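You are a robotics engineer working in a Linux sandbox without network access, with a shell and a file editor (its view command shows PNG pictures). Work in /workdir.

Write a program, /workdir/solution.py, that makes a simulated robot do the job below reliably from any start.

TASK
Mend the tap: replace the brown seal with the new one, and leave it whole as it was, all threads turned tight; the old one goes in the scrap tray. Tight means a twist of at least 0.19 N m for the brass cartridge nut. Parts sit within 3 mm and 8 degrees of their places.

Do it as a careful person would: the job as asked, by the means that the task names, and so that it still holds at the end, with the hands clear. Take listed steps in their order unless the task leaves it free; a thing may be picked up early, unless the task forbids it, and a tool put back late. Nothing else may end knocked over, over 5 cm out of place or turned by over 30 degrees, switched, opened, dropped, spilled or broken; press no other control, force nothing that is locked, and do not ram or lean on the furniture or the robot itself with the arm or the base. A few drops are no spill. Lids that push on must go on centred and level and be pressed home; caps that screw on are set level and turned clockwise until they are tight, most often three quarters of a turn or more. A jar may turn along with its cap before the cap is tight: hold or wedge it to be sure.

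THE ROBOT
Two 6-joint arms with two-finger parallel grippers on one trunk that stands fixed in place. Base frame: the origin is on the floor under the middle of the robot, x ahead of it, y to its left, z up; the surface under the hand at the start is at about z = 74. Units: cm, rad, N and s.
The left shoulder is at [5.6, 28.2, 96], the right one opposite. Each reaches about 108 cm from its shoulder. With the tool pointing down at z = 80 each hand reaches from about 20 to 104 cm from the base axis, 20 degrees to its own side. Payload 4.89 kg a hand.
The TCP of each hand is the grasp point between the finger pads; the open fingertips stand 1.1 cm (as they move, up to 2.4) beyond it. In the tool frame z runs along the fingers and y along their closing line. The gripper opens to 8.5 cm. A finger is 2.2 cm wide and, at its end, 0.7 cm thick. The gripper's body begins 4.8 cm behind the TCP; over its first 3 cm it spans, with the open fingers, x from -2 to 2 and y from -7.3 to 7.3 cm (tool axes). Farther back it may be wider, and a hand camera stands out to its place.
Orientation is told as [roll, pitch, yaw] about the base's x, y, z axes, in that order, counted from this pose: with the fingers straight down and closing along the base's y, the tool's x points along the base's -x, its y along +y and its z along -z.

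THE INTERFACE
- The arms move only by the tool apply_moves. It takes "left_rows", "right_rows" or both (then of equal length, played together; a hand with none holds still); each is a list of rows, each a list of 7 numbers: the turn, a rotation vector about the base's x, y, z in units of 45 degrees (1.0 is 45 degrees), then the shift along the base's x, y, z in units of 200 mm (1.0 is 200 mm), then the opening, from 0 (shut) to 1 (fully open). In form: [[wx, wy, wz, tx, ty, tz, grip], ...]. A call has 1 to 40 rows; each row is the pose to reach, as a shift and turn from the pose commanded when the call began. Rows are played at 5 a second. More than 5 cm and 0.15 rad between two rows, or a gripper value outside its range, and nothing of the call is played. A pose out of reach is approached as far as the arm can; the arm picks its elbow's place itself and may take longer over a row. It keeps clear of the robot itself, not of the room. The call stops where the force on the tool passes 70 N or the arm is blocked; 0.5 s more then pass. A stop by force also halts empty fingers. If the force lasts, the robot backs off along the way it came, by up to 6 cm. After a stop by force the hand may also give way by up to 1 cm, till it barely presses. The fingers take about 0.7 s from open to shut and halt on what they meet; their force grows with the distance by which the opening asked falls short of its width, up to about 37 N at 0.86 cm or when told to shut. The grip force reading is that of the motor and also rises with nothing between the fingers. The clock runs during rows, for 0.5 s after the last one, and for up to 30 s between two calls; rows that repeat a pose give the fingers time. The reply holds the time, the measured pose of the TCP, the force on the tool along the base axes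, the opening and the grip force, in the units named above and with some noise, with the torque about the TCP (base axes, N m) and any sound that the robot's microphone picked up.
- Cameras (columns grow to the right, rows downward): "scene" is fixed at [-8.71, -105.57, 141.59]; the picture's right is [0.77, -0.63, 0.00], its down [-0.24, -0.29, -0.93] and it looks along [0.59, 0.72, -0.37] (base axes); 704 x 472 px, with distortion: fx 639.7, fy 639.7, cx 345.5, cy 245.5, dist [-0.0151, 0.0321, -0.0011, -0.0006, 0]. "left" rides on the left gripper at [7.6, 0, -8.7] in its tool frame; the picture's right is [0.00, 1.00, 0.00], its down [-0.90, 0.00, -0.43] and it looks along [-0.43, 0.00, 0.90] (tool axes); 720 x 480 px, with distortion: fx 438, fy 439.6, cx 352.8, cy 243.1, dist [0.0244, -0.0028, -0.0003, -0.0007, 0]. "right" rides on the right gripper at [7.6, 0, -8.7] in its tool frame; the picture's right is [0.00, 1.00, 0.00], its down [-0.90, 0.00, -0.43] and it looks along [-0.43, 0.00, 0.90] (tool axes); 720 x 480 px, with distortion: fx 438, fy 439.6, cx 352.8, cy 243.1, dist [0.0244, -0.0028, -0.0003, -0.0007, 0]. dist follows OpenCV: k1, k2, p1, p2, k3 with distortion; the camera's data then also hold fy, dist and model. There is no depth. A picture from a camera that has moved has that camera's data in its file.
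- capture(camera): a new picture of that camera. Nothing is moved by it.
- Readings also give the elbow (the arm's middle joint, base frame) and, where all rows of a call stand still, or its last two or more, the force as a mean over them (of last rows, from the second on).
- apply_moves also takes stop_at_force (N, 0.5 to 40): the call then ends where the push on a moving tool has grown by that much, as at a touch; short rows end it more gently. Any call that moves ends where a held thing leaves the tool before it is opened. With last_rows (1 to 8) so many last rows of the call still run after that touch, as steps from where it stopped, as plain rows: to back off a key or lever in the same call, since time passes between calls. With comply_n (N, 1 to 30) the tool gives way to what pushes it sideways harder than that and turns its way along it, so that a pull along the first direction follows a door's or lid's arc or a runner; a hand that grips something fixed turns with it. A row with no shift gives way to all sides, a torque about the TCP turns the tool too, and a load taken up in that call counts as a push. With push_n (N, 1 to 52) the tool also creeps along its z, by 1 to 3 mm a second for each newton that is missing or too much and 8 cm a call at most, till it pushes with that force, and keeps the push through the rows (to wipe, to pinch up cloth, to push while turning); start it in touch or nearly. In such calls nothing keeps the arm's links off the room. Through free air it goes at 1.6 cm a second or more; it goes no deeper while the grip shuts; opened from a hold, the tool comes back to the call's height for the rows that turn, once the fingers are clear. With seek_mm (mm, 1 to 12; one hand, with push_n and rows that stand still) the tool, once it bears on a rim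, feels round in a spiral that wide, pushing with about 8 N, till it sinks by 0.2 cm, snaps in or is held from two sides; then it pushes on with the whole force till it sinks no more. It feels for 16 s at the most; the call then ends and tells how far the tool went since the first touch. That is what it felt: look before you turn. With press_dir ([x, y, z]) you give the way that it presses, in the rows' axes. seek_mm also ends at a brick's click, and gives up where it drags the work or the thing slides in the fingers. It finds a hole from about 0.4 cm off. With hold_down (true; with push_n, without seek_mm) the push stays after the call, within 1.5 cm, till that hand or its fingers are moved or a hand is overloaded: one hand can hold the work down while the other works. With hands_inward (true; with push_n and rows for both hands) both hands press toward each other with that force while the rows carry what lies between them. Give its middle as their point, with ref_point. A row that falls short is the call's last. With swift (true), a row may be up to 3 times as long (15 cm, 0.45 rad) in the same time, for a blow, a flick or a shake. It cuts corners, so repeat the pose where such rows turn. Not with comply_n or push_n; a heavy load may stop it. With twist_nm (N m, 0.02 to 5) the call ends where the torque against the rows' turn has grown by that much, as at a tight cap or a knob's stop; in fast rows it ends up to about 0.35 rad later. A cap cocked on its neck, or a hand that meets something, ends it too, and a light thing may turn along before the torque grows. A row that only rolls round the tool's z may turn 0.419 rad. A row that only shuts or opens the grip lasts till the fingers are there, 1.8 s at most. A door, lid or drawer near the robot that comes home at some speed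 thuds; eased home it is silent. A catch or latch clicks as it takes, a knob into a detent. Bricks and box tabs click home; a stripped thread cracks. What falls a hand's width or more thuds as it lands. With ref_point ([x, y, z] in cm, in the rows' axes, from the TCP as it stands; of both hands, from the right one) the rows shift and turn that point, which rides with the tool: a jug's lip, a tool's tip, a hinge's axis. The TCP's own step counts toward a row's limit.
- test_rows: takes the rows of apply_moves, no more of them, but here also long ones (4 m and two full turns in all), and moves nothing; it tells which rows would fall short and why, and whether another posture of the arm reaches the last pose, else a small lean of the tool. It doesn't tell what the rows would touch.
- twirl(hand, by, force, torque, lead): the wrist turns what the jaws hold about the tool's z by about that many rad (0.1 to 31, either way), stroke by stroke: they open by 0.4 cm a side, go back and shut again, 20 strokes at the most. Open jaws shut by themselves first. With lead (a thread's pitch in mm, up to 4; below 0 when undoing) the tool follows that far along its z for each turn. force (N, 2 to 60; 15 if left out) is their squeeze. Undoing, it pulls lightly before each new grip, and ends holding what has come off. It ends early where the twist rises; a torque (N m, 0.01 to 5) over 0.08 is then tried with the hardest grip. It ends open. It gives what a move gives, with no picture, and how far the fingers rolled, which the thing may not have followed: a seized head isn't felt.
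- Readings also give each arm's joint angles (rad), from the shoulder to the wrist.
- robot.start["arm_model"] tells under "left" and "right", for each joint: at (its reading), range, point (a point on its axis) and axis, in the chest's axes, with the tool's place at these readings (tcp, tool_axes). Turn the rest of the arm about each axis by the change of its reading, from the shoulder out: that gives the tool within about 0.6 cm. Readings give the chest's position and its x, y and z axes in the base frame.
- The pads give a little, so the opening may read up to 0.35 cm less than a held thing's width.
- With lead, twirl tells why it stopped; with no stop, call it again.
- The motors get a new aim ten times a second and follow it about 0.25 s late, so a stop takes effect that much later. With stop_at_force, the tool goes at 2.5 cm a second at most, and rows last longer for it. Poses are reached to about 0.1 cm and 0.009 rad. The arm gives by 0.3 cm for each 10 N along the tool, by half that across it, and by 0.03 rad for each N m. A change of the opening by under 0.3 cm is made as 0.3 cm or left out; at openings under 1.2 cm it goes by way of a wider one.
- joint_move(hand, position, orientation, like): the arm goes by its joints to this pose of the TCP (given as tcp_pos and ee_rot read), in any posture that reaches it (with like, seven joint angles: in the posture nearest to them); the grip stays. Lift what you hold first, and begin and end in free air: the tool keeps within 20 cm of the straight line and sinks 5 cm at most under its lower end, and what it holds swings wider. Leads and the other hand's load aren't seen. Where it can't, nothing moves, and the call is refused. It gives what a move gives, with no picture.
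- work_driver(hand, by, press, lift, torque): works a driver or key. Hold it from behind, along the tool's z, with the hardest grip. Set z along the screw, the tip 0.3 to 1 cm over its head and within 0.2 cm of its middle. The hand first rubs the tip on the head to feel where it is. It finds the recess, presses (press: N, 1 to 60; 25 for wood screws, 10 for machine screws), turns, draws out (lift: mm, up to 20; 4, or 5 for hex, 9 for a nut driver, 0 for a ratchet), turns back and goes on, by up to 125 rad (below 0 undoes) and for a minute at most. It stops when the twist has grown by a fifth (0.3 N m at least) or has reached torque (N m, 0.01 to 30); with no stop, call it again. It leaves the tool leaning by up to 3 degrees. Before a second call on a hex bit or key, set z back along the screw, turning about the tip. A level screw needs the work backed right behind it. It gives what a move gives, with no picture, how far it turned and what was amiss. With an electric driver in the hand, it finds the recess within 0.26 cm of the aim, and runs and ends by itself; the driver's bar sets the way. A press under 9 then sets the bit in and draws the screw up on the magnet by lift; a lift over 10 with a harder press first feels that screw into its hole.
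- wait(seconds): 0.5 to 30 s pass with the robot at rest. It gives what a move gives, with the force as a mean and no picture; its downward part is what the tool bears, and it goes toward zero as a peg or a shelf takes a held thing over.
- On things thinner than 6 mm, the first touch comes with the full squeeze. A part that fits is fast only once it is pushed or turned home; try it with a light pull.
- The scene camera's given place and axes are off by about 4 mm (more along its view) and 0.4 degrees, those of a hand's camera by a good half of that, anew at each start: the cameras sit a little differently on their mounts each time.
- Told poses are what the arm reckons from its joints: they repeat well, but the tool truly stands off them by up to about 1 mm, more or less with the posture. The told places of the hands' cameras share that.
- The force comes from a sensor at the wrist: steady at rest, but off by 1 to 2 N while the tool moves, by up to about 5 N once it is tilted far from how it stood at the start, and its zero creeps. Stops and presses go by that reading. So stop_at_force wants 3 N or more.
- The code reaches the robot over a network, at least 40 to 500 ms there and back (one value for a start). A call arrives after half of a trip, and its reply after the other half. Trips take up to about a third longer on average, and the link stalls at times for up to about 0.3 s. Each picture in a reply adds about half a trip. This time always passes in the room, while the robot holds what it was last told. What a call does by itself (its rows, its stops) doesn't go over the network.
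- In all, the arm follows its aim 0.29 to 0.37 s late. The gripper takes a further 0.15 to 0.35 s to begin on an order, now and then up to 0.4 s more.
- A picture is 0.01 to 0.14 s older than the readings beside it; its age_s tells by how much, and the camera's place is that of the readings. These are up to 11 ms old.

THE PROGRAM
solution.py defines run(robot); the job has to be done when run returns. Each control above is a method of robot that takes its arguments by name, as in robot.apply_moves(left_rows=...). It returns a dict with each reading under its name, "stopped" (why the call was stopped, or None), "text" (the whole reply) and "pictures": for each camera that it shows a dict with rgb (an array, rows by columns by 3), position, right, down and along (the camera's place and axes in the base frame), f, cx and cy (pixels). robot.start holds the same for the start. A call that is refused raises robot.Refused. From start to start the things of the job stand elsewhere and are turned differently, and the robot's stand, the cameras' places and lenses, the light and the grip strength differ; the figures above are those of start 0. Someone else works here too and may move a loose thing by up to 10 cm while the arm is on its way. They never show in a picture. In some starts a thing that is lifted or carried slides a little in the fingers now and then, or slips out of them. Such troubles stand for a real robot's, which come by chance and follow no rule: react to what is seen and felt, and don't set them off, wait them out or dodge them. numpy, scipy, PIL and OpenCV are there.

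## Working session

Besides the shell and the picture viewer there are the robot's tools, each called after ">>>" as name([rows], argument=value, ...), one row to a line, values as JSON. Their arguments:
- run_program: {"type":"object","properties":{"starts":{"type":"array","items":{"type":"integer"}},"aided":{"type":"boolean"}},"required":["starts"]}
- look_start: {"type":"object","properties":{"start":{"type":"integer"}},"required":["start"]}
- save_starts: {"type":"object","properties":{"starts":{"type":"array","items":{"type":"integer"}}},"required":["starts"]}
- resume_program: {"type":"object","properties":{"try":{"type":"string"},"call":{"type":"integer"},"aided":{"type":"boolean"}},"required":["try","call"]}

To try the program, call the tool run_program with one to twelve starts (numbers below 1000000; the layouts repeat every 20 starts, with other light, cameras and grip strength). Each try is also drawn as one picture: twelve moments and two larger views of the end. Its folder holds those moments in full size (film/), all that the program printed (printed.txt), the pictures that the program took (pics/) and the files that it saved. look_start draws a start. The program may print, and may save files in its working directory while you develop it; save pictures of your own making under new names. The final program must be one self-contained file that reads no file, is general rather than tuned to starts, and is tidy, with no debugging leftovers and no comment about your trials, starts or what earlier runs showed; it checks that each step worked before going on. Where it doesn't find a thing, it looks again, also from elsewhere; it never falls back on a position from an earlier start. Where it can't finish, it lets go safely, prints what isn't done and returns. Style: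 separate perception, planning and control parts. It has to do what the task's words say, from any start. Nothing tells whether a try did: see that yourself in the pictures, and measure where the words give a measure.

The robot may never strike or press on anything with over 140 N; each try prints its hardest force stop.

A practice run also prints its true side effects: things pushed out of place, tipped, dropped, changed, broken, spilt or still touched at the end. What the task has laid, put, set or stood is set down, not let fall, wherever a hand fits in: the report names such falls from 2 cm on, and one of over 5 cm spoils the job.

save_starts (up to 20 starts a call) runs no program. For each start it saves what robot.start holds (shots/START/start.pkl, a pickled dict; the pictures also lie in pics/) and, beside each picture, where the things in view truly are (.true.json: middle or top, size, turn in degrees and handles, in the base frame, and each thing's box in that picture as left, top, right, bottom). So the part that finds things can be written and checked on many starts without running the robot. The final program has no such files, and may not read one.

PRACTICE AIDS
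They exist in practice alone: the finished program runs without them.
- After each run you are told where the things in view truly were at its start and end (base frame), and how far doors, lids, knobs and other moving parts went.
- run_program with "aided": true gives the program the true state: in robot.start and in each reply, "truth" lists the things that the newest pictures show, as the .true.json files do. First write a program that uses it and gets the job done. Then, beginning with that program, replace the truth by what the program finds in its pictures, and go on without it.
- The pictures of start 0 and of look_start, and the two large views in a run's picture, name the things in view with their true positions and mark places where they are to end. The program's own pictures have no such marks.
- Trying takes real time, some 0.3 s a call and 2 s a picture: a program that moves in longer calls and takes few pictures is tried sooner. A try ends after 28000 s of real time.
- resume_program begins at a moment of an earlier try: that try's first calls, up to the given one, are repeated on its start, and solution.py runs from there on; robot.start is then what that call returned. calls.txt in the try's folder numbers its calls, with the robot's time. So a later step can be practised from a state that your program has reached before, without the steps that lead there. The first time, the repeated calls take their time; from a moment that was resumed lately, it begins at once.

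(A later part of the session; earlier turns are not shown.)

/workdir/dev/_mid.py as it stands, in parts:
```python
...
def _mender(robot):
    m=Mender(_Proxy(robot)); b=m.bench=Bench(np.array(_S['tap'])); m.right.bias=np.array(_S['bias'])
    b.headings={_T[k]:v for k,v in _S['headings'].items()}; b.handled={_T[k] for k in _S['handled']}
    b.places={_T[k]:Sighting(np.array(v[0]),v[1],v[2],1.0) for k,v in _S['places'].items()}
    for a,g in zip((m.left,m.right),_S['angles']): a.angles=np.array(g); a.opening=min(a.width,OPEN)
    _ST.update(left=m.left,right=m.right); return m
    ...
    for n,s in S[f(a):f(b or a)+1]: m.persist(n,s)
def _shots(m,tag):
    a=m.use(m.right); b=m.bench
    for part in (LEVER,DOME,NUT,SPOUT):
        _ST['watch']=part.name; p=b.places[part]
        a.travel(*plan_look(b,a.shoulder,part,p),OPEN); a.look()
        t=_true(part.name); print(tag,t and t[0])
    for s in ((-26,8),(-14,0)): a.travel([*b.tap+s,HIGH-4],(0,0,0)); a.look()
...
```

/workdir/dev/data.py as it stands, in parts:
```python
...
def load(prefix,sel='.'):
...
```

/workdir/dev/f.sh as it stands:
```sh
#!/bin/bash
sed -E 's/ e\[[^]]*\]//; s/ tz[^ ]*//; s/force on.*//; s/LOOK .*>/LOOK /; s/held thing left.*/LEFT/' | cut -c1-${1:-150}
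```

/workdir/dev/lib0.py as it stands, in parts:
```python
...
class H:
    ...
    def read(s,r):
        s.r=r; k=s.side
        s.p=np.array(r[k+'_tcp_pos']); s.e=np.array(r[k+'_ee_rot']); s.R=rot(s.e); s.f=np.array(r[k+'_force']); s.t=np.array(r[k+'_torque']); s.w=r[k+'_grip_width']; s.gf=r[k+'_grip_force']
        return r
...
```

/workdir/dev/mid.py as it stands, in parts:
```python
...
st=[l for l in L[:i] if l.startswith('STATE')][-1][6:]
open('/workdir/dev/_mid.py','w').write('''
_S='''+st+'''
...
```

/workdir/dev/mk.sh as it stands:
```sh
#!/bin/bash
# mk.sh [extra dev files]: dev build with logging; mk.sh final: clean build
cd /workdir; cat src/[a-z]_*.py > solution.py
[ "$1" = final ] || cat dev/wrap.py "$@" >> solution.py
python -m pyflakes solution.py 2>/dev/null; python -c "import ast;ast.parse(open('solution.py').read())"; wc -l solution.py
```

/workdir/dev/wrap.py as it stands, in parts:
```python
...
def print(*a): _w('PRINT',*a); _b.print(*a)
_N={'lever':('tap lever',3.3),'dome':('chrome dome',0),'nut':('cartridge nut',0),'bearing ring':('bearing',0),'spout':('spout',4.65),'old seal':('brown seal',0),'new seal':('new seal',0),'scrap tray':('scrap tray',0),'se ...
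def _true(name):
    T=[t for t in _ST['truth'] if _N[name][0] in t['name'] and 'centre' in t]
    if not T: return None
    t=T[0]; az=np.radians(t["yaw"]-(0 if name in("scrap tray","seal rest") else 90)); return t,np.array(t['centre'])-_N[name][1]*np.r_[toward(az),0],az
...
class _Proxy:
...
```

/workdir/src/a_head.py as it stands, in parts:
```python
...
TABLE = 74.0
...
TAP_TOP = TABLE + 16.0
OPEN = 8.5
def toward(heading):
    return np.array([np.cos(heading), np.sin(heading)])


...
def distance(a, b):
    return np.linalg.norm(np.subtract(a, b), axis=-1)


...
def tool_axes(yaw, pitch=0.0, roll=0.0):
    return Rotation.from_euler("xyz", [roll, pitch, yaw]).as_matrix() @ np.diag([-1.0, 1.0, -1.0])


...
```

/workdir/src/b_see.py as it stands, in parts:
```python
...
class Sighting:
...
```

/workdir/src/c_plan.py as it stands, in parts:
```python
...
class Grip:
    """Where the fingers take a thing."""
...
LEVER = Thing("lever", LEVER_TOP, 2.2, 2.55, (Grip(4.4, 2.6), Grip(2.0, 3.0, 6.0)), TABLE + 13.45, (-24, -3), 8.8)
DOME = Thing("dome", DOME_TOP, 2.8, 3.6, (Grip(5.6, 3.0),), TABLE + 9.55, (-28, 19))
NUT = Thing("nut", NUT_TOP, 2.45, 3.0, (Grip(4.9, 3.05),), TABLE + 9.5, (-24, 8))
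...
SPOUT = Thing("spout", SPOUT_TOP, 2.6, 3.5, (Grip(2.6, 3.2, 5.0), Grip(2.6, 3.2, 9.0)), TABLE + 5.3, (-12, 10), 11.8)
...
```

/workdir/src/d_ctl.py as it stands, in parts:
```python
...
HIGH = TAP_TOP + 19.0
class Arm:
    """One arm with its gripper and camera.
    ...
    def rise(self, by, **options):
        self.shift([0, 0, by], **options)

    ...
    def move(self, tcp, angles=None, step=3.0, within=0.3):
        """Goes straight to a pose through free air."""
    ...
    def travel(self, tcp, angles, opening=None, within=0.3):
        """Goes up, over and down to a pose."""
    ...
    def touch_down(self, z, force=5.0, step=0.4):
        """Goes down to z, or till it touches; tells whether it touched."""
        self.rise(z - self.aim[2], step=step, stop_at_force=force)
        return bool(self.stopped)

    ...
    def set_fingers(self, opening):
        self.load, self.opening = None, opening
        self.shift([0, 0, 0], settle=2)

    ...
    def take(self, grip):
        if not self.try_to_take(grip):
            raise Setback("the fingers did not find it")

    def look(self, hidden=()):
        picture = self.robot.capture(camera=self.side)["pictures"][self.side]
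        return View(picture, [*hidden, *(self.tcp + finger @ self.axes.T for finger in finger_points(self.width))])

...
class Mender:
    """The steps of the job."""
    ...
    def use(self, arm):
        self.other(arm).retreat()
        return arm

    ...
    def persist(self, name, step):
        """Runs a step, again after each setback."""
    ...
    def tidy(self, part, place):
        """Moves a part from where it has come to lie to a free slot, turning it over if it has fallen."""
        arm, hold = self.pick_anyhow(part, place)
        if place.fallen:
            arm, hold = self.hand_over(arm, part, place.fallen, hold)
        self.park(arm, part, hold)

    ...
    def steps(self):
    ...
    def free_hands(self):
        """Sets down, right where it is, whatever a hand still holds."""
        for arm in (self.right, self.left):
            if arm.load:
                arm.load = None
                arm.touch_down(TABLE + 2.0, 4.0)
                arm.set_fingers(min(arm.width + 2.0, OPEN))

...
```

View /workdir/runs/047_start12/film.png

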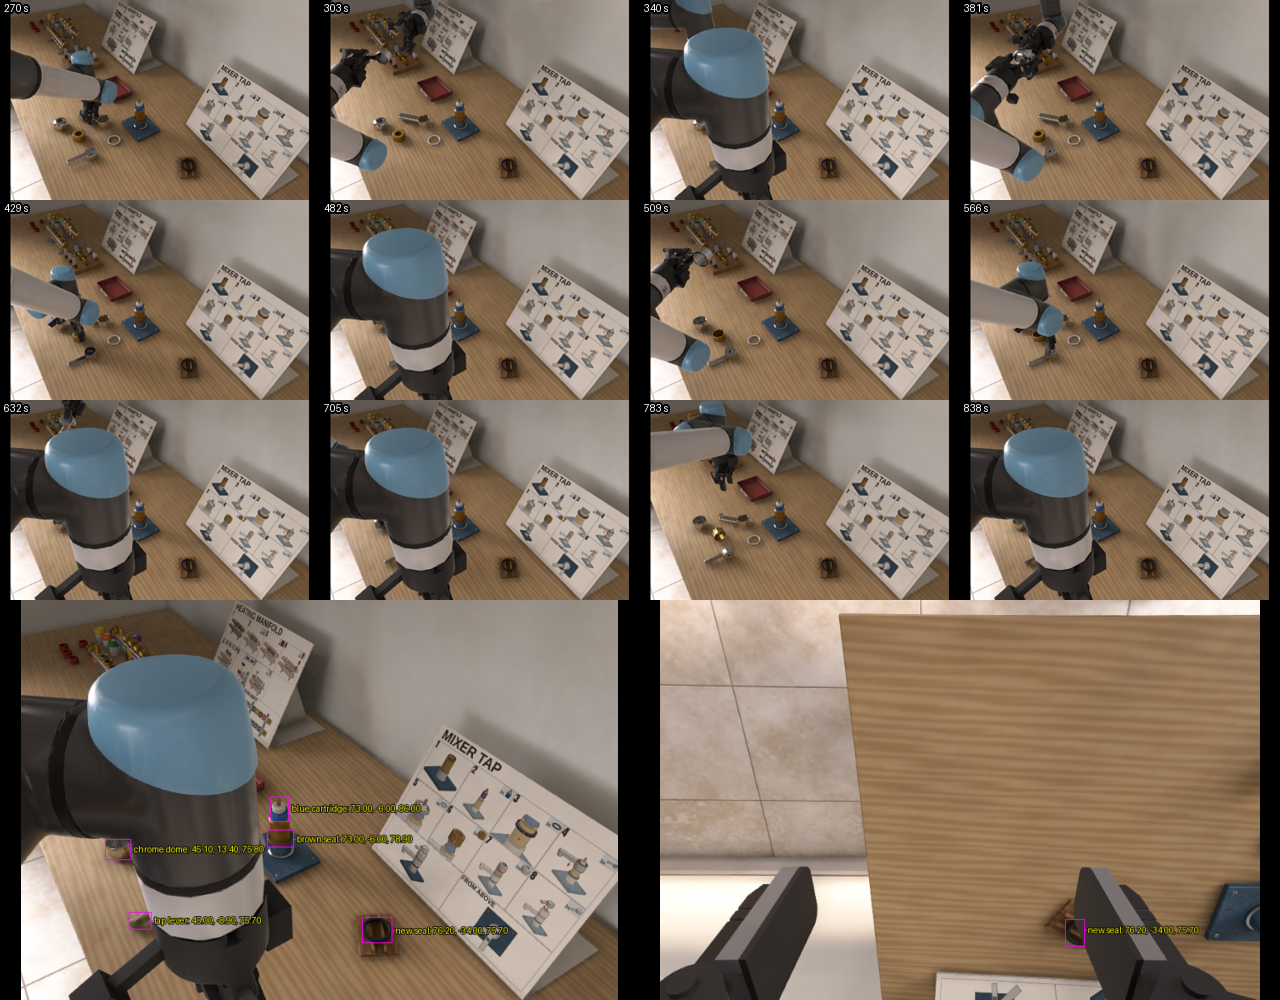

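```bash
cd /workdir; tail -3 runs/047_start12/calls.txt; cat dev/_mid.py | head -5 | cut -c1-900; cat dev/data.py
```

```text
339 831.1 s apply_moves
340 833.2 s apply_moves
341 838.0 s apply_moves

_S={'n': 128, 'tap': [73.02, -5.98], 'bias': [-0.17, -0.311], 'headings': {'lever': 3.1294, 'spout': 2.2564}, 'handled': ['spout', 'lever', 'nut', 'bearing ring', 'dome'], 'places': {'scrap tray': ([76.36, 24.09], 74.0, -1.583), 'seal rest': ([75.81, -34.53], 74.0, -2.073), 'lever': ([48.99, -9.09], 74.0, 3.129), 'dome': ([44.99, 12.91], 74.0, -3.142), 'nut': ([49.02, 2.02], 74.0, -3.142), 'bearing ring': ([60.02, -6.98], 74.0, -3.142), 'spout': ([61.02, 4.02], 74.0, 2.256)}, 'angles': [[0.0, 0.0, 0.0], [-0.885, 0.0, 0.0]]}
_T={t.name:t for t in (*STACK,OLD_SEAL,NEW_SEAL,SCRAP_TRAY,SEAL_REST)}
def _mender(robot):
    m=Mender(_Proxy(robot)); b=m.bench=Bench(np.array(_S['tap'])); m.right.bias=np.array(_S['bias'])
import glob,os,pickle,re,numpy as np
from PIL import Image
def load(prefix,sel='.'):
    for d in sorted(d for d in glob.glob("/workdir/runs/*") if re.match(prefix,os.path.basename(d))):
        if not os.path.exists(d+'/log.pkl'): continue
        fs=[f for f in sorted(glob.glob(d+'/pics/*.png'),key=lambda f:int(os.path.basename(f).split('_')[0])) if not os.path.basename(f).startswith('000')]
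        L=pickle.load(open(d+'/log.pkl','rb')); fs=fs[-len(L):]
        for f,l in zip(fs,L):
            l['name']=os.path.basename(d)+' '+os.path.basename(f)[:-4]+' '+l['tag']
            if re.search(sel,l['name']):
                l['pic']['rgb']=np.array(Image.open(f).convert('RGB')); yield l
def true(l,name):
    T=[t for t in l['truth'] if name in t['name'] and 'centre' in t]
    return T[0] if T else None
def sheet(tiles,cols,out='/workdir/pics/a.png',labels=None):
    import cv2
    h=max(t.shape[0] for t in tiles); w=max(t.shape[1] for t in tiles)
    W=np.zeros((h*((len(tiles)+cols-1)//cols),w*cols,3),np.uint8)
    for i,t in enumerate(tiles):
        if t.ndim==2: t=np.dstack([t]*3)
        t=np.ascontiguousarray(np.clip(t,0,255).astype(np.uint8))
        if labels: cv2.putText(t,labels[i],(3,t.shape[0]-5),0,0.38,(255,255,0),1)
        W[(i//cols)*h:(i//cols)*h+t.shape[0],(i%cols)*w:(i%cols)*w+t.shape[1]]=t
    Image.fromarray(W).save(out); print(W.shape)
```

```bash
cd /workdir; cat > dev/x4.py <<'E'
def run(robot):
    m=_mender(robot); a=m.right; b=m.bench; a.angles=np.zeros(3); m.left.angles=np.zeros(3); m.use(a)
    for name,xy,z in (('lever',(48.8,-8.9),88),('nut',(49,2),87),('spout',(58,6),89),('dome',(45.1,13.4),86)):
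        _ST['watch']=name
        for yaw in (0,1.2,-1.3,2.4):
            a.travel([*xy,z],(yaw,0,0),OPEN); a.look()
        t=_true(name); print(t and t[0])
    for s in ((-26,8),(-14,0)): a.travel([*b.tap+s,HIGH-4],(0,0,0)); a.look()
E
./dev/mk.sh >/dev/null; python - <<'E'
s=open('/workdir/dev/_mid.py').read(); i=s.index('def _shots')
open('/workdir/dev/_mid.py','w').write(s[:i]+open('/workdir/dev/x4.py').read())
E
./dev/mk.sh dev/_mid.py
```

```text
1212 solution.py
```

>>> resume_program(try="047_start12", call=341, aided=true)

```text
start 12: the program ran to its end; ended at 986 s after 72 calls; force stops 0; side effects: none; picture: runs/048_start12/film.png
truly, at the start (base frame, cm): new seal middle [76.2, -34.0, 75.7], turned -121.0 degrees; chrome spout middle [70.0, -2.4, 81.0], turned -140.0 degrees; white bearing ring middle [73.0, -6.0, 83.2], turned -90.0 degrees; chrome dome middle [73.0, -6.0, 85.4], turned -90.0 degrees; tap lever middle [69.7, -6.0, 88.7], turned -90.0 degrees; brown seal middle [73.0, -6.0, 79.0], turned -90.0 degrees; scrap tray top [76.0, 24.0, 74.4], turned -90.0 degrees; scrap tray middle [76.0, 24.0, 75.2], turned -90.0 degrees
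truly, at the end (base frame, cm): new seal middle [76.2, -34.0, 75.7], turned -121.0 degrees; chrome spout middle [58.7, 6.8, 76.1], turned 129.0 degrees; white bearing ring middle [60.0, -7.0, 74.3], turned -89.0 degrees; chrome dome middle [45.1, 13.4, 75.8], turned -7.0 degrees; blue cartridge middle [73.0, -6.0, 86.0], turned -90.0 degrees; brass cartridge nut middle [49.0, 2.0, 76.4], turned 0.0 degrees; tap lever middle [45.0, -8.9, 75.7], turned 174.0 degrees; brown seal middle [73.0, -6.0, 78.9], turned -90.0 degrees; scrap tray top [76.0, 24.0, 74.4], turned -90.0 degrees; flow meter middle [66.2, 57.5, 79.3], turned -90.0 degrees; flow meter middle [66.2, 50.9, 79.3], turned -90.0 degrees; flow meter middle [66.2, 64.1, 79.3], turned -90.0 degrees; seal rest middle [76.2, -34.0, 74.7], turned -121.0 degrees
{'name': 'tap lever', 'centre': [45.0, -8.9, 75.7], 'size': [4.4, 11.0, 2.6], 'yaw': 174.0, 'tilt': 90, 'foot_top_z': [72.8, 78.7]}
{'name': 'brass cartridge nut', 'centre': [49.0, 2.0, 76.4], 'size': [4.9, 4.9, 3.0], 'yaw': 0.0, 'tilt': 90, 'foot_top_z': [73.8, 79.1]}
{'name': 'chrome spout', 'centre': [58.7, 6.8, 76.1], 'size': [5.2, 14.4, 3.5], 'yaw': 129.0, 'tilt': 90, 'foot_top_z': [72.7, 79.5]}
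{'name': 'chrome dome', 'centre': [45.1, 13.4, 75.8], 'size': [5.6, 5.6, 3.6], 'yaw': -7.0, 'tilt': 180, 'foot_top_z': [74.0, 77.6]}
```

```bash
cd /workdir; python dev/m.py 048 4 0.62 0:18
```

```text
18 (1784, 1485)
```

View /workdir/pics/a.png

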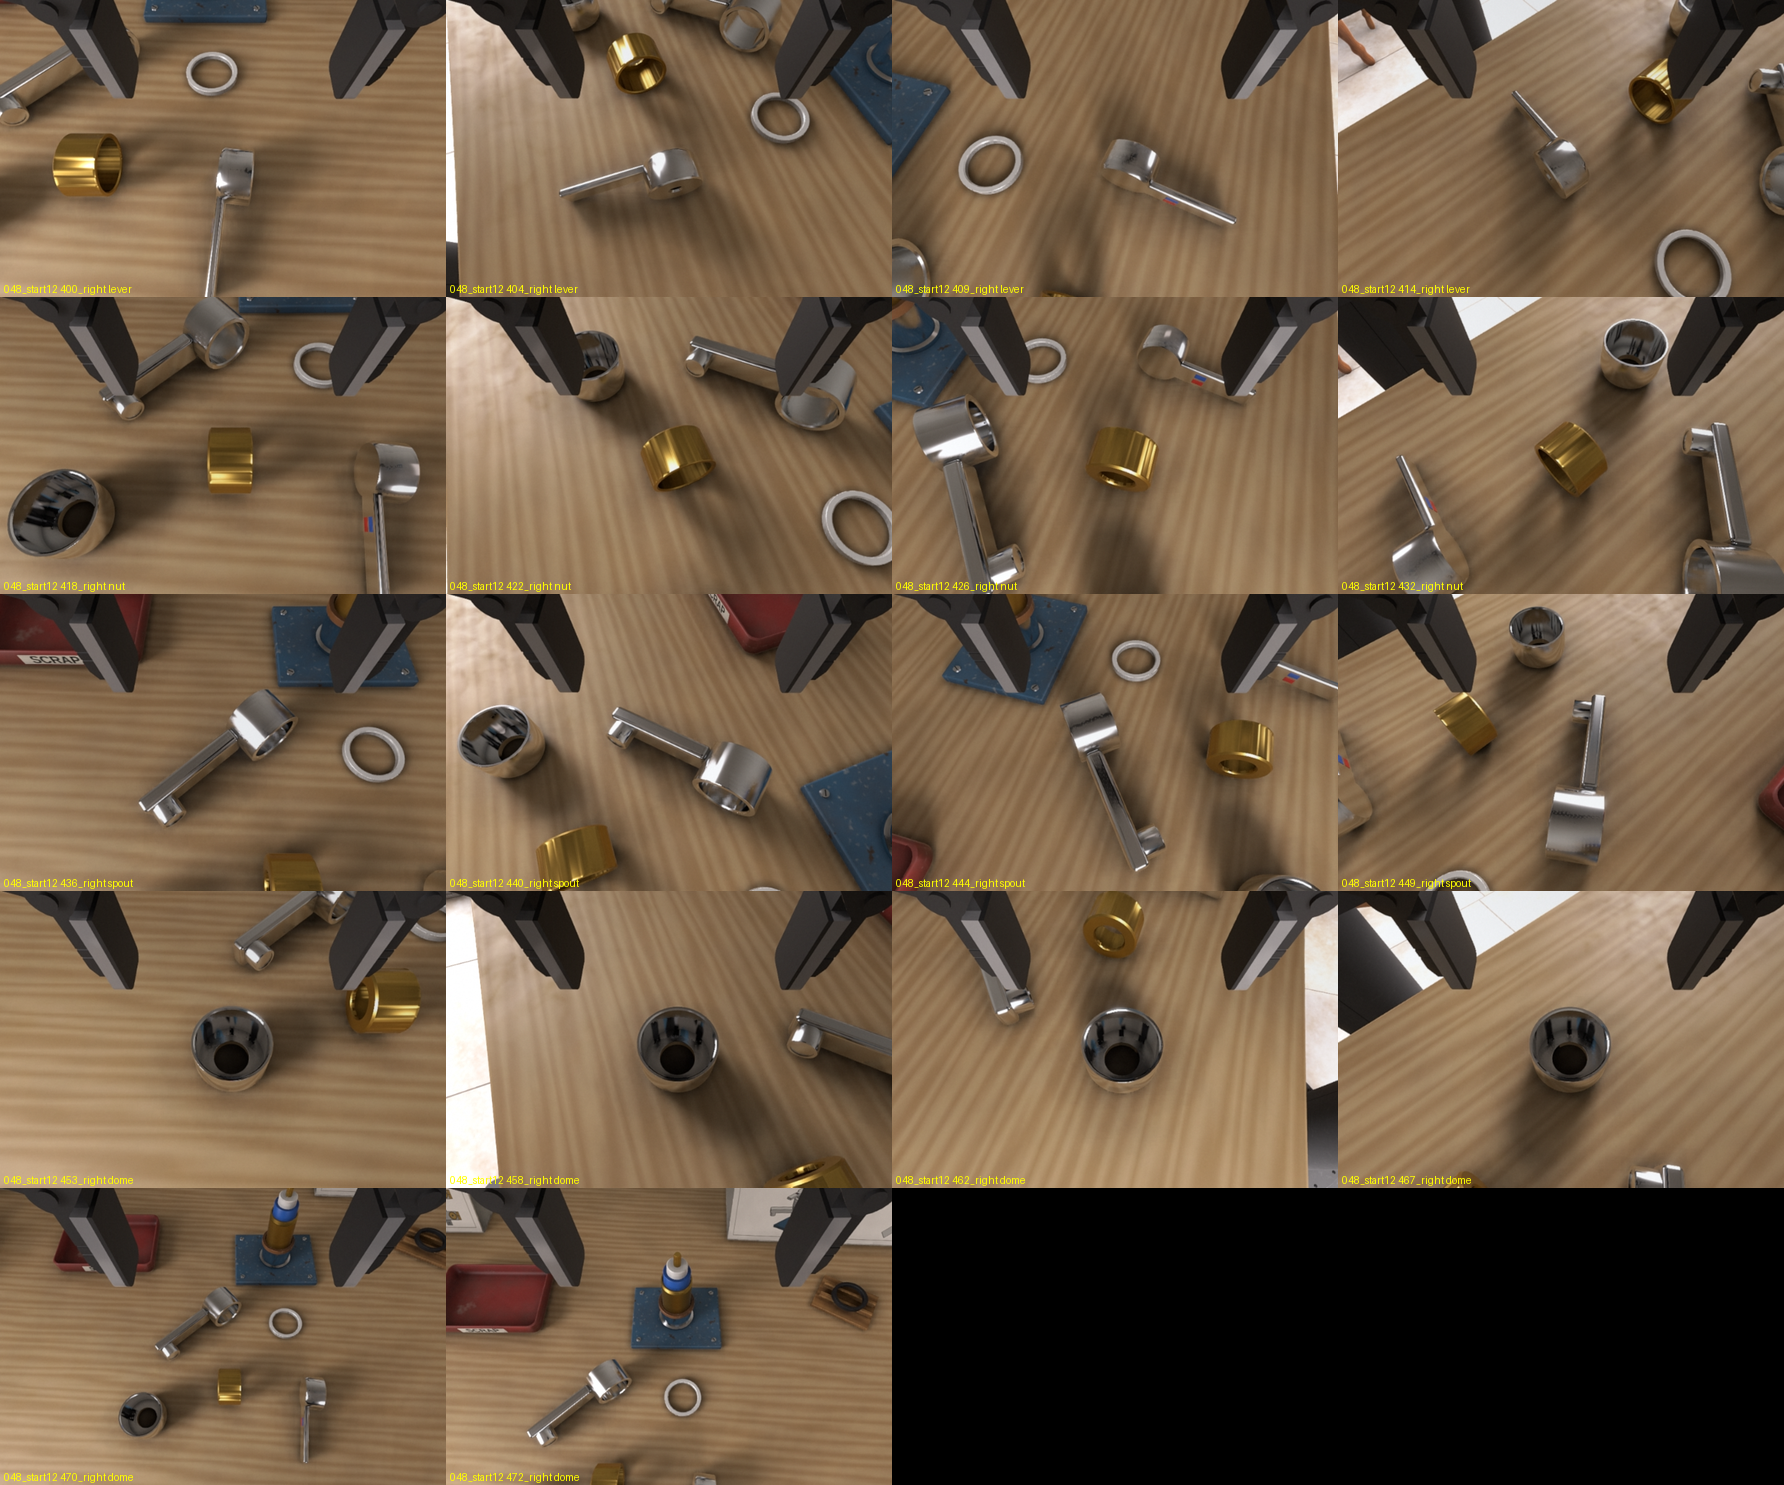

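```bash
cd /workdir; cat > dev/x5.py <<'E'
def _where(m,part):
    a=m.use(m.right); b=m.bench
    for s in ((-24,6),(-14,-8),(-14,20)):
        a.travel([*b.tap+s,HIGH-4],(0,0,0),OPEN); a.look()
        t=_true(part.name)
        if t: return t
def _shots(m,tag):
    a=m.use(m.right); b=m.bench
    for part in (LEVER,DOME,NUT,SPOUT):
        _ST['watch']=part.name; t=_where(m,part)
        if not t: continue
        c=np.array(t[0]['centre'][:2]); print(tag,part.name,t[0]['centre'],t[0]['tilt'],t[0]['yaw'])
        p=b.places.get(part)
        xy=p.xy if p is not None and distance(p.xy,c)<6 else c
        for yaw in (-1.7,0.3,1.7):
            a.travel([*xy,TAP_TOP+4],(yaw,0,0),OPEN); a.look()
_ph=plan_handover
def run(robot):
    m=Mender(_Proxy(robot))
    for n,s in list(m.steps())[:7]: m.persist(n,s)
    b=m.bench
    _shots(m,'upright')
    def fix(part,flip):
        t=_where(m,part); p=b.places[part]
        c=np.array(t[0]['centre'][:2]); h=p.heading
        if part.arm:
            h=t[2]+(np.pi if t[0]['tilt']>120 else 0); c=c-_N[part.name][1]*toward(h)
        return Sighting(c,TABLE,h,1.0)
    for part,grip in ((LEVER,LEVER.grips[1]),(DOME,DOME.grips[0]),(NUT,NUT.grips[0]),(SPOUT,SPOUT.grips[0])):
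        _ST['watch']=part.name
        try: m.tidy(part,replace(fix(part,0),fallen=replace(part,roll=np.pi,grips=(grip,))))
        except (Setback,KeyError,TypeError) as e: print(part.name,type(e)); m.free_hands()
    _shots(m,'upturned')
    Arm.holds=lambda s,g: s.width>0.3
    def ph(part,form,hold,side):
        giving,taking,taken=_ph(part,form,hold,side)
        if part.arm:
            along=np.array([*toward(side*np.pi/4-taken.turn),0]); taken=replace(taken,grip=Grip(2.0,3.0,5.5))
            taking=(taking[0]+5.5*along+tool_axes(*giving[1])[:,2]*0.9,taking[1])
        return giving,taking,taken
    globals()['plan_handover']=ph
    for part,grip in ((LEVER,Grip(4.4,2.6)),(NUT,NUT.grips[0]),(SPOUT,Grip(5.2,3.0))):
        _ST['watch']=part.name
        try: m.tidy(part,replace(fix(part,0),fallen=replace(part,roll=np.pi/2,grips=(grip,))))
        except (Setback,KeyError,TypeError) as e: print(part.name,type(e)); m.free_hands()
    try:
        _ST['watch']='dome'; p=fix(DOME,0); a=m.right
        a.travel([*p.xy,TABLE+9],(0,0.8,0),8.0); a.touch_down(TABLE+3.0); a.take(DOME.grips[0]); a.rise(8)
        a.move(a.aim,(0,-0.77,0)); a.touch_down(TABLE+2.0,4.0,0.3); a.set_fingers(8.5); a.rise(8)
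    except (Setback,KeyError,TypeError) as e: print('dome',type(e)); m.free_hands()
    _shots(m,'side')
E
./dev/mk.sh dev/x5.py
```

```text
1243 solution.py
```

>>> run_program(starts=[221,625,1029,13], aided=true)

```text
start 221: the program ran to its end; ended at 623 s after 311 calls; force stops 0; side effects: none; picture: runs/049_start221/film.png
truly, at the start (base frame, cm): new seal middle [65.6, -23.4, 75.7], turned -105.0 degrees; chrome spout middle [65.0, -2.4, 81.0], turned -140.0 degrees; white bearing ring middle [68.0, -6.0, 83.2], turned -90.0 degrees; chrome dome middle [68.0, -6.0, 85.4], turned -90.0 degrees; tap lever middle [64.7, -6.0, 88.7], turned -90.0 degrees; brown seal middle [68.0, -6.0, 79.0], turned -90.0 degrees; scrap tray top [71.0, 24.0, 74.4], turned -90.0 degrees; seal rest middle [65.6, -23.4, 74.7], turned -105.0 degrees
truly, at the end (base frame, cm): 
upright lever [40.7, -8.9, 75.3] 0 -91.0
upright dome [40.0, 13.0, 75.8] 0 -90.0
upright nut [44.0, 2.1, 75.5] 0 -101.0
upright spout [53.1, 7.6, 75.7] 1 -140.0
nut <class 'TypeError'>
spout <class 'TypeError'>
lever <class 'TypeError'>
nut <class 'TypeError'>
spout <class 'TypeError'>
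dome <class 'TypeError'>

start 625: the program ran to its end; ended at 950 s after 444 calls; force stops 0; side effects: none; picture: runs/049_start625/film.png
truly, at the start (base frame, cm): new seal middle [57.0, -24.3, 75.7], turned -86.0 degrees; chrome spout middle [65.0, -2.4, 81.0], turned -140.0 degrees; white bearing ring middle [68.0, -6.0, 83.2], turned -90.0 degrees; chrome dome middle [68.0, -6.0, 85.4], turned -90.0 degrees; tap lever middle [64.7, -6.0, 88.7], turned -90.0 degrees; brown seal middle [68.0, -6.0, 79.0], turned -90.0 degrees; scrap tray top [71.0, 24.0, 74.4], turned -90.0 degrees; scrap tray middle [71.0, 24.0, 75.2], turned -90.0 degrees; seal rest middle [57.0, -24.3, 74.7], turned -86.0 degrees
truly, at the end (base frame, cm): new seal middle [57.0, -24.3, 75.7], turned -86.0 degrees; chrome spout middle [50.3, 9.7, 76.1], turned 131.0 degrees; white bearing ring middle [54.9, -7.0, 74.3], turned -90.0 degrees; chrome dome middle [41.1, 13.8, 76.8], turned 90.0 degrees; blue cartridge middle [68.0, -6.0, 86.0], turned -90.0 degrees; brass cartridge nut middle [44.0, 1.9, 76.5], turned 180.0 degrees; tap lever middle [29.8, 0.7, 75.7], turned 90.0 degrees; brown seal middle [68.0, -6.0, 78.9], turned -90.0 degrees; scrap tray top [71.0, 24.0, 74.4], turned -90.0 degrees; scrap tray middle [71.0, 24.0, 75.2], turned -90.0 degrees; flow meter middle [61.2, 57.5, 79.3], turned -90.0 degrees; flow meter middle [61.2, 50.9, 79.3], turned -90.0 degrees; seal rest middle [57.0, -24.3, 74.7], turned -86.0 degrees; flow meter middle [61.2, 64.1, 79.3], turned -90.0 degrees; brass air vent middle [67.6, 57.5, 79.1], turned -90.0 degrees; brass air vent middle [67.6, 50.9, 79.1], turned -90.0 degrees
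upright lever [40.7, -9.1, 75.3] 0 -90.0
upright dome [40.0, 12.8, 75.8] 0 -90.0
upright nut [44.0, 2.0, 75.5] 0 -101.0
upright spout [53.0, 7.5, 75.7] 1 -140.0
lever <class '<run_path>.Setback'>
upturned lever [29.8, 0.7, 75.7] 90 90.0
upturned dome [40.0, 13.0, 75.8] 180 3.0
upturned nut [44.0, 2.0, 75.5] 180 11.0
upturned spout [53.2, 7.8, 75.7] 178 36.0
lever <class 'KeyError'>
spout <class '<run_path>.Setback'>
side lever [29.8, 0.7, 75.7] 90 90.0
side dome [41.1, 13.8, 76.8] 90 90.0
side nut [44.0, 1.9, 76.5] 90 180.0
side spout [50.3, 9.7, 76.1] 90 131.0

start 1029: the program ran to its end; ended at 689 s after 329 calls; force stops 0; side effects: none; picture: runs/049_start1029/film.png
truly, at the start (base frame, cm): new seal middle [66.4, -29.7, 75.7], turned -87.0 degrees; chrome spout middle [60.0, 2.6, 81.0], turned -140.0 degrees; white bearing ring middle [63.0, -1.0, 83.2], turned -90.0 degrees; chrome dome middle [63.0, -1.0, 85.4], turned -90.0 degrees; tap lever middle [59.7, -1.0, 88.7], turned -90.0 degrees; brown seal middle [63.0, -1.0, 79.0], turned -90.0 degrees; scrap tray top [66.0, 29.0, 74.4], turned -90.0 degrees; tap leaflet middle [82.7, -25.7, 87.3], turned -93.0 degrees; seal rest middle [66.4, -29.7, 74.7], turned -87.0 degrees; scrap tray middle [66.0, 29.0, 75.2], turned -90.0 degrees
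truly, at the end (base frame, cm): 
upright lever [35.6, -3.9, 75.3] 0 -90.0
upright dome [34.9, 18.1, 75.8] 0 -90.0
upright nut [39.1, 7.1, 75.5] 0 -101.0
upright spout [48.0, 12.5, 75.7] 1 -140.0
spout <class 'TypeError'>
lever <class 'TypeError'>
nut <class 'TypeError'>
spout <class 'TypeError'>
dome <class 'TypeError'>

start 13: the program ran to its end; ended at 1105 s after 472 calls; force stops 0; side effects: none; picture: runs/049_start13/film.png
truly, at the start (base frame, cm): new seal middle [59.0, -16.0, 75.7], turned -74.0 degrees; chrome spout middle [65.0, 2.6, 81.0], turned -140.0 degrees; white bearing ring middle [68.0, -1.0, 83.2], turned -90.0 degrees; chrome dome middle [68.0, -1.0, 85.4], turned -90.0 degrees; tap lever middle [64.7, -1.0, 88.7], turned -90.0 degrees; brown seal middle [68.0, -1.0, 79.0], turned -90.0 degrees; scrap tray top [71.0, 29.0, 74.4], turned -90.0 degrees; scrap tray middle [71.0, 29.0, 75.2], turned -90.0 degrees; seal rest middle [59.0, -16.0, 74.7], turned -74.0 degrees
truly, at the end (base frame, cm): new seal middle [59.0, -16.0, 75.7], turned -74.0 degrees; chrome spout middle [50.3, 14.7, 76.1], turned 130.0 degrees; white bearing ring middle [54.9, -2.0, 74.3], turned -90.0 degrees; chrome dome middle [41.2, 18.4, 76.8], turned 90.0 degrees; blue cartridge middle [68.0, -1.0, 86.0], turned -90.0 degrees; brass cartridge nut middle [44.0, 7.0, 76.5], turned 180.0 degrees; tap lever middle [33.0, -4.8, 75.7], turned 179.0 degrees; brown seal middle [68.0, -1.0, 78.9], turned -90.0 degrees; scrap tray top [71.0, 29.0, 74.4], turned -90.0 degrees; scrap tray middle [71.0, 29.0, 75.2], turned -90.0 degrees; seal rest middle [59.0, -16.0, 74.7], turned -74.0 degrees; flow meter middle [61.2, 55.9, 79.3],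 turned -90.0 degrees; brass air vent middle [67.6, 55.9, 79.1], turned -90.0 degrees; brass air vent middle [67.6, 62.5, 79.1], turned -90.0 degrees
upright lever [40.7, -4.0, 75.3] 0 -91.0
upright dome [40.0, 18.0, 75.8] 0 -90.0
upright nut [44.0, 7.0, 75.5] 0 -101.0
upright spout [53.1, 12.5, 75.7] 1 -141.0
upturned lever [40.7, -3.9, 75.3] 180 89.0
upturned dome [40.0, 18.0, 75.8] 180 0.0
upturned nut [44.1, 7.0, 75.5] 180 11.0
upturned spout [53.1, 12.7, 75.7] 178 38.0
spout <class '<run_path>.Setback'>
side lever [33.0, -4.8, 75.7] 90 179.0
side dome [41.2, 18.4, 76.8] 90 90.0
side nut [44.0, 7.0, 76.5] 90 180.0
side spout [50.3, 14.7, 76.1] 90 130.0
```

```bash
cd /workdir; grep -n 'upright spout' runs/049_start221/log.txt; awk '/upright spout/{f=1} f' runs/049_start221/log.txt | sed -n 8,90p | ./dev/f.sh 170; python - <<'E'
import pickle
L=pickle.load(open('/workdir/runs/049_start221/log.pkl','rb'))
print([len(l['truth']) for l in L])
E
```

```text
192:PRINT upright spout [53.1, 7.6, 75.7] 1 -140.0
174 LOOK 
175 R  358.4 p[55.94, 4.02, 94.96] f[0.0, 0.5, -0.3] a8.5 w8.51 g0.1 [56.09, 4.04, 75.7] T1 Y130 in[-0.24, -0.07, 19.26]  
176 R  361.8 p[55.94, 4.02, 94.99] f[-0.2, -0.1, -0.6] a8.5 w8.51 g0.0 [56.09, 4.04, 75.7] T1 Y130 in[-0.04, -0.19, 19.29]  
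177 R  363.1 p[55.96, 4.02, 94.0] f[-0.2, 0.3, 0.9] a8.5 w8.51 g0.0 [56.09, 4.04, 75.7] T1 Y130 in[-0.04, -0.17, 18.3]  
178 LOOK 
179 R  364.5 p[55.96, 4.01, 95.05] f[0.4, 0.2, -0.2] a8.5 w8.51 g0.1 [44.0, -8.96, 75.3] T0 Y179 in[11.33, 13.45, 19.8]  
180 R  368.4 p[43.93, -0.01, 105.02] f[-0.1, 0.1, -0.2] a8.5 w8.51 g0.1 [44.0, -8.96, 75.3] T0 Y179 in[-0.07, -9.1, 29.68]  
181 LOOK 
182 R reach_for 370.7 p[37.97, -8.81, 95.03] f[0.9, 0.8, 0.6] a4.0 w4.03 g0.1 [44.0, -8.96, 75.3] T0 Y179 in[-6.09, -0.08, 19.71]  
183 R reach_for 373.1 p[38.01, -8.86, 81.49] f[0.9, -0.1, 0.9] a4.0 w4.03 g0.1 [44.0, -8.96, 75.3] T0 Y179 in[-6.01, 0.02, 6.17]  
184 R reach_for 375.9 p[38.05, -8.86, 77.01] f[0.6, 0.6, 0.0] a4.0 w4.03 g0.1 [44.0, -8.96, 75.3] T0 Y179 in[-5.96, 0.02, 1.69]  
185 R pick_anyhow 377.9 p[38.05, -8.86, 77.03] f[0.1, 0.7, 0.4] a0.0 w1.99 g30.9 [44.0, -9.02, 75.3] T0 Y178 in[-5.96, -0.03, 1.71]  
186 R hand_over 380.4 p[37.95, -8.89, 95.01] f[0.7, 0.5, -1.4] a0.0 w1.99 g30.7 [43.9, -9.02, 93.3] T0 Y178 in[-5.95, -0.0, 1.7]  
187 R hand_over 383.0 p[44.52, 3.04, 111.97] f[-0.4, 0.1, -0.9] a0.0 w1.99 g30.6 [48.69, -1.17, 110.2] T0 Y134 in[-5.93, -0.02, 1.76]  
188 R hand_over 386.6 p[44.55, 3.02, 112.02] f[2.7, -1.4, 2.0] a0.0 w1.99 g31.2 [45.0, 0.51, 112.0] T90 Y35 in[-2.08, -0.01, -1.47]  
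189 L hand_over 391.5 p[59.37, 9.31, 112.02] f[1.5, 0.5, -4.1] a8.5 w8.51 g0.1 [45.25, 0.19, 112.0] T90 Y42 in[3.55, -0.08, 16.43]  
190 L hand_over 394.1 p[50.91, 0.9, 112.03] f[2.4, 0.6, -4.3] a8.5 w8.51 g0.0 [45.25, 0.19, 112.0] T90 Y42 in[3.51, 0.02, 4.5]  
191 L hand_over 396.3 p[50.93, 0.91, 112.0] f[2.7, 0.7, -4.1] a0.0 w4.4 g30.0 [44.93, 0.6, 112.0] T90 Y33 in[4.03, -0.02, 4.46]  
192 R hand_over 398.1 p[44.55, 3.03, 112.01] f[2.5, -1.3, 3.3] a4.0 w4.0 g0.0 [44.9, 0.65, 112.0] T90 Y32 in[-1.93, 0.0, -1.44]  
193 L hand_over 400.7 p[59.36, 9.4, 111.96] f[1.9, -0.5, -4.4] a0.0 w4.4 g30.0 [53.4, 9.01, 112.0] T90 Y35 in[3.94, -0.06, 4.49]  
194 R hand_over 405.5 p[33.99, -7.61, 112.02] f[0.0, 0.5, 0.5] a4.0 w4.0 g0.1 [53.33, 9.1, 112.0] T90 Y33 in[-19.33, 16.73, 0.02]  
195 R hand_over 406.8 p[33.99, -7.56, 112.02] f[0.3, 0.5, 0.6] a4.0 w4.0 g0.1 [53.33, 9.1, 112.0] T90 Y33 in[-19.33, 16.68, -0.01]  
196 R hand_over 411.0 p[40.0, -55.0, 111.99] f[0.2, 1.2, 0.8] a8.5 w8.51 g0.0 [53.33, 9.1, 112.0] T90 Y33 in[-13.2, 64.13, 0.26]  
197 L lay_down 415.9 p[43.91, -9.01, 94.95] f[0.4, -0.1, 0.3] a0.0 w4.4 g30.1 [37.2, -9.0, 93.7] T180 Y0 in[6.72, -0.05, 1.22]  
198 L lay_down 418.4 p[43.92, -9.02, 81.52] f[0.6, 0.1, 0.3] a0.0 w4.4 g30.0 [37.2, -9.0, 80.3] T180 Y0 in[6.72, -0.05, 1.21]  
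199 L lay_down 422.9 p[43.93, -9.02, 76.47] f[0.2, 0.0, 1.2] a0.0 w4.4 g30.2 [37.2, -9.0, 75.3] T180 Y0 in[6.73, -0.05, 1.16] SR 19  
200 L lay_down 424.9 p[43.93, -9.02, 76.47] f[0.5, 0.0, 0.6] a6.4 w6.41 g0.2 [37.2, -9.0, 75.3] T180 Y0 in[6.73, -0.05, 1.16]  
201 L lay_down 426.3 p[43.95, -9.0, 82.46] f[0.7, -0.4, 0.0] a6.4 w6.41 g0.1 [37.2, -9.0, 75.3] T180 Y0 in[6.76, -0.07, 7.15]  
202 L  428.9 p[43.89, -9.0, 104.01] f[0.3, 0.0, 0.3] a6.4 w6.41 g0.1 [40.0, 13.0, 75.8] T0 Y-180 in[4.14, 21.96, 28.21]  
203 L  434.3 p[39.97, 55.03, 111.96] f[0.2, -0.8, 0.2] a8.5 w8.51 g0.1 [40.0, 13.0, 75.8] T0 Y-180 in[-0.04, -41.96, 36.24]  
204 R  439.1 p[43.96, 0.06, 104.98] f[0.2, -0.3, 0.9] a8.5 w8.51 g0.0 [40.0, 13.0, 75.8] T0 Y-180 in[3.93, 12.87, 29.21]  
205 LOOK 
206 R reach_for 441.6 p[40.0, 13.02, 94.92] f[0.2, 0.0, 0.3] a7.6 w7.59 g0.2 [40.0, 13.0, 75.8] T0 Y-180 in[-0.04, -0.06, 19.12]  
207 R reach_for 444.1 p[40.02, 13.0, 81.48] f[0.1, 0.1, 0.5] a7.6 w7.59 g0.1 [40.0, 13.0, 75.8] T0 Y-180 in[0.01, -0.01, 5.68]  
208 R reach_for 446.9 p[40.04, 13.02, 77.02] f[0.3, -0.1, 0.7] a7.6 w7.59 g0.0 [40.0, 13.0, 75.8] T0 Y-180 in[0.04, -0.02, 1.22]  
209 R pick_anyhow 449.6 p[40.04, 13.02, 77.03] f[0.3, -0.3, 0.5] a0.0 w5.6 g31.2 [40.0, 13.1, 75.8] T0 Y-180 in[0.04, 0.08, 1.23]  
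210 R hand_over 451.8 p[40.03, 13.01, 95.02] f[0.0, -0.1, 0.2] a0.0 w5.6 g30.2 [40.0, 13.1, 93.8] T0 Y-180 in[0.03, 0.09, 1.22]  
211 R hand_over 454.4 p[49.16, -0.81, 111.97] f[0.0, 0.5, -0.8] a0.0 w5.6 g30.8 [49.2, -0.8, 110.8] T0 Y-135 in[-0.04, -0.03, 1.17]  
212 R hand_over 458.0 p[49.07, -0.87, 112.06] f[3.2, -1.6, 3.2] a0.0 w5.6 g30.4 [50.0, 0.0, 112.0] T90 Y-135 in[0.06, -0.05, 1.27]  
213 L hand_over 463.0 p[59.35, 9.34, 111.99] f[1.7, -0.5, -4.3] a8.5 w8.51 g0.0 [50.0, 0.0, 112.0] T90 Y-135 in[-0.01, -0.01, 13.22]  
214 L hand_over 465.8 p[50.87, 0.86, 112.05] f[2.2, 0.0, -4.3] a8.5 w8.51 g0.0 [50.0, 0.0, 112.0] T90 Y-135 in[0.0, 0.05, 1.22]  
215 L hand_over 468.4 p[50.89, 0.88, 112.0] f[2.4, 0.1, -4.3] a0.0 w5.6 g30.3 [50.0, 0.0, 112.0] T90 Y-135 in[0.01, -0.0, 1.25]  
216 R hand_over 470.5 p[49.14, -0.86, 112.02] f[3.1, -0.5, 3.1] a7.6 w7.59 g0.0 [50.0, 0.0, 112.0] T90 Y-135 in[0.02, -0.0, 1.22]  
217 L hand_over 473.1 p[59.3, 9.39, 112.03] f[1.7, -0.3, -3.9] a0.0 w5.6 g30.4 [58.4, 8.5, 112.0] T90 Y-135 in[0.0, 0.03, 1.27]  
218 R hand_over 477.9 p[38.53, -11.44, 112.08] f[0.7, 0.1, 0.4] a7.6 w7.59 g0.0 [58.4, 8.5, 112.0] T90 Y-135 in[-19.87, 19.94, 0.18]  
219 R hand_over 479.1 p[38.54, -11.45, 112.07] f[0.9, 0.5, 0.7] a7.6 w7.59 g0.1 [58.4, 8.5, 112.0] T90 Y-135 in[-19.86, 19.95, 0.17]  
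220 R hand_over 483.1 p[40.0, -55.06, 112.02] f[0.5, 0.5, -0.1] a8.5 w8.48 g0.2 [58.4, 8.5, 112.0] T90 Y-135 in[-18.4, 63.56, 0.52]  
221 L lay_down 488.1 p[39.95, 12.99, 94.98] f[0.5, -0.2, 0.5] a0.0 w5.6 g30.7 [40.0, 13.0, 93.8] T180 Y-90 in[-0.05, 0.01, 1.18]  
222 L lay_down 490.5 p[39.94, 12.99, 82.02] f[0.0, -0.1, 0.2] a0.0 w5.6 g30.4 [39.9, 13.0, 80.8] T180 Y-90 in[0.04, 0.01, 1.22]  
223 L lay_down 495.1 p[39.94, 12.98, 77.03] f[0.4, -0.2, 1.0] a0.0 w5.6 g30.5 [39.9, 13.0, 75.8] T180 Y-90 in[0.04, 0.02, 1.23] SR 19  
224 L lay_down 496.9 p[39.94, 12.99, 77.03] f[0.1, 0.0, 0.7] a7.6 w7.59 g0.0   
225 L lay_down 498.3 p[39.97, 12.99, 83.04] f[0.5, -0.3, 0.1] a7.6 w7.59 g0.1   
226 L  500.7 p[39.94, 12.99, 104.01] f[0.6, -0.4, 0.1] a7.6 w7.59 g0.0   
227 L  504.8 p[40.0, 55.0, 112.05] f[0.3, -0.4, 0.1] a8.5 w8.48 g0.2   
228 R  509.6 p[43.94, 0.03, 105.01] f[0.0, -0.7, 0.4] a8.5 w8.48 g0.0   
229 LOOK 
230 R  512.0 p[53.92, -14.05, 105.0] f[-0.1, 0.4, 0.4] a8.5 w8.48 g0.0   
231 LOOK 
232 R  515.4 p[53.92, 14.03, 104.98] f[0.6, -0.2, 0.1] a8.5 w8.48 g0.1   
233 LOOK 
PRINT nut <class 'TypeError'>
234 R  517.9 p[43.92, -0.03, 104.94] f[0.6, 0.2, 0.3] a8.5 w8.48 g0.1   
235 LOOK 
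236 R  520.4 p[53.9, -14.01, 104.99] f[0.3, 0.5, 0.1] a8.5 w8.48 g0.2   
237 LOOK 
238 R  523.6 p[53.87, 14.03, 105.0] f[0.6, -0.3, 0.1] a8.5 w8.48 g0.1   
239 LOOK 
PRINT spout <class 'TypeError'>
240 R  526.1 p[43.99, -0.01, 105.02] f[0.5, 0.1, 1.2] a8.5 w8.48 g0.0   
241 LOOK 
242 R  528.6 p[53.92, -14.05, 104.95] f[1.2, 0.8, 0.4] a8.5 w8.48 g0.1   
243 LOOK 
244 R  531.9 p[53.9, 14.03, 104.97] f[0.2, -0.2, 0.8] a8.5 w8.48 g0.1   
245 LOOK 
246 R  534.4 p[43.97, 0.0, 104.97] f[0.5, 0.4, 0.4] a8.5 w8.48 g0.1   
247 LOOK 
248 R  536.9 p[53.95, -14.02, 105.03] f[-0.3, 0.3, -0.2] a8.5 w8.48 g0.1   
249 LOOK 
250 R  540.2 p[53.9, 13.97, 104.98] f[-0.2, 0.1, 0.0] a8.5 w8.48 g0.1   
251 LOOK 
252 R  542.7 p[43.9, 0.0, 104.96] f[0.4, 0.9, 0.3] a8.5 w8.48 g0.0   
253 LOOK 
254 R  545.1 p[53.97, -13.98, 105.03] f[0.6, 1.4, -0.4] a8.5 w8.48 g0.0   
[14, 16, 16, 16, 16, 16, 16, 16, 16, 15, 15, 15, 16, 15, 15, 15, 16, 16, 16, 16, 16, 16, 16, 16, 16, 16, 0, 0, 0, 0, 0, 0, 0, 0, 0, 0, 0, 0, 0, 0, 0, 0, 0, 0, 0, 0, 0, 0, 0, 0, 0, 0, 0, 0, 0, 0, 0, 0, 0, 0, 0, 0, 0, 0, 0, 0, 0, 0]
```

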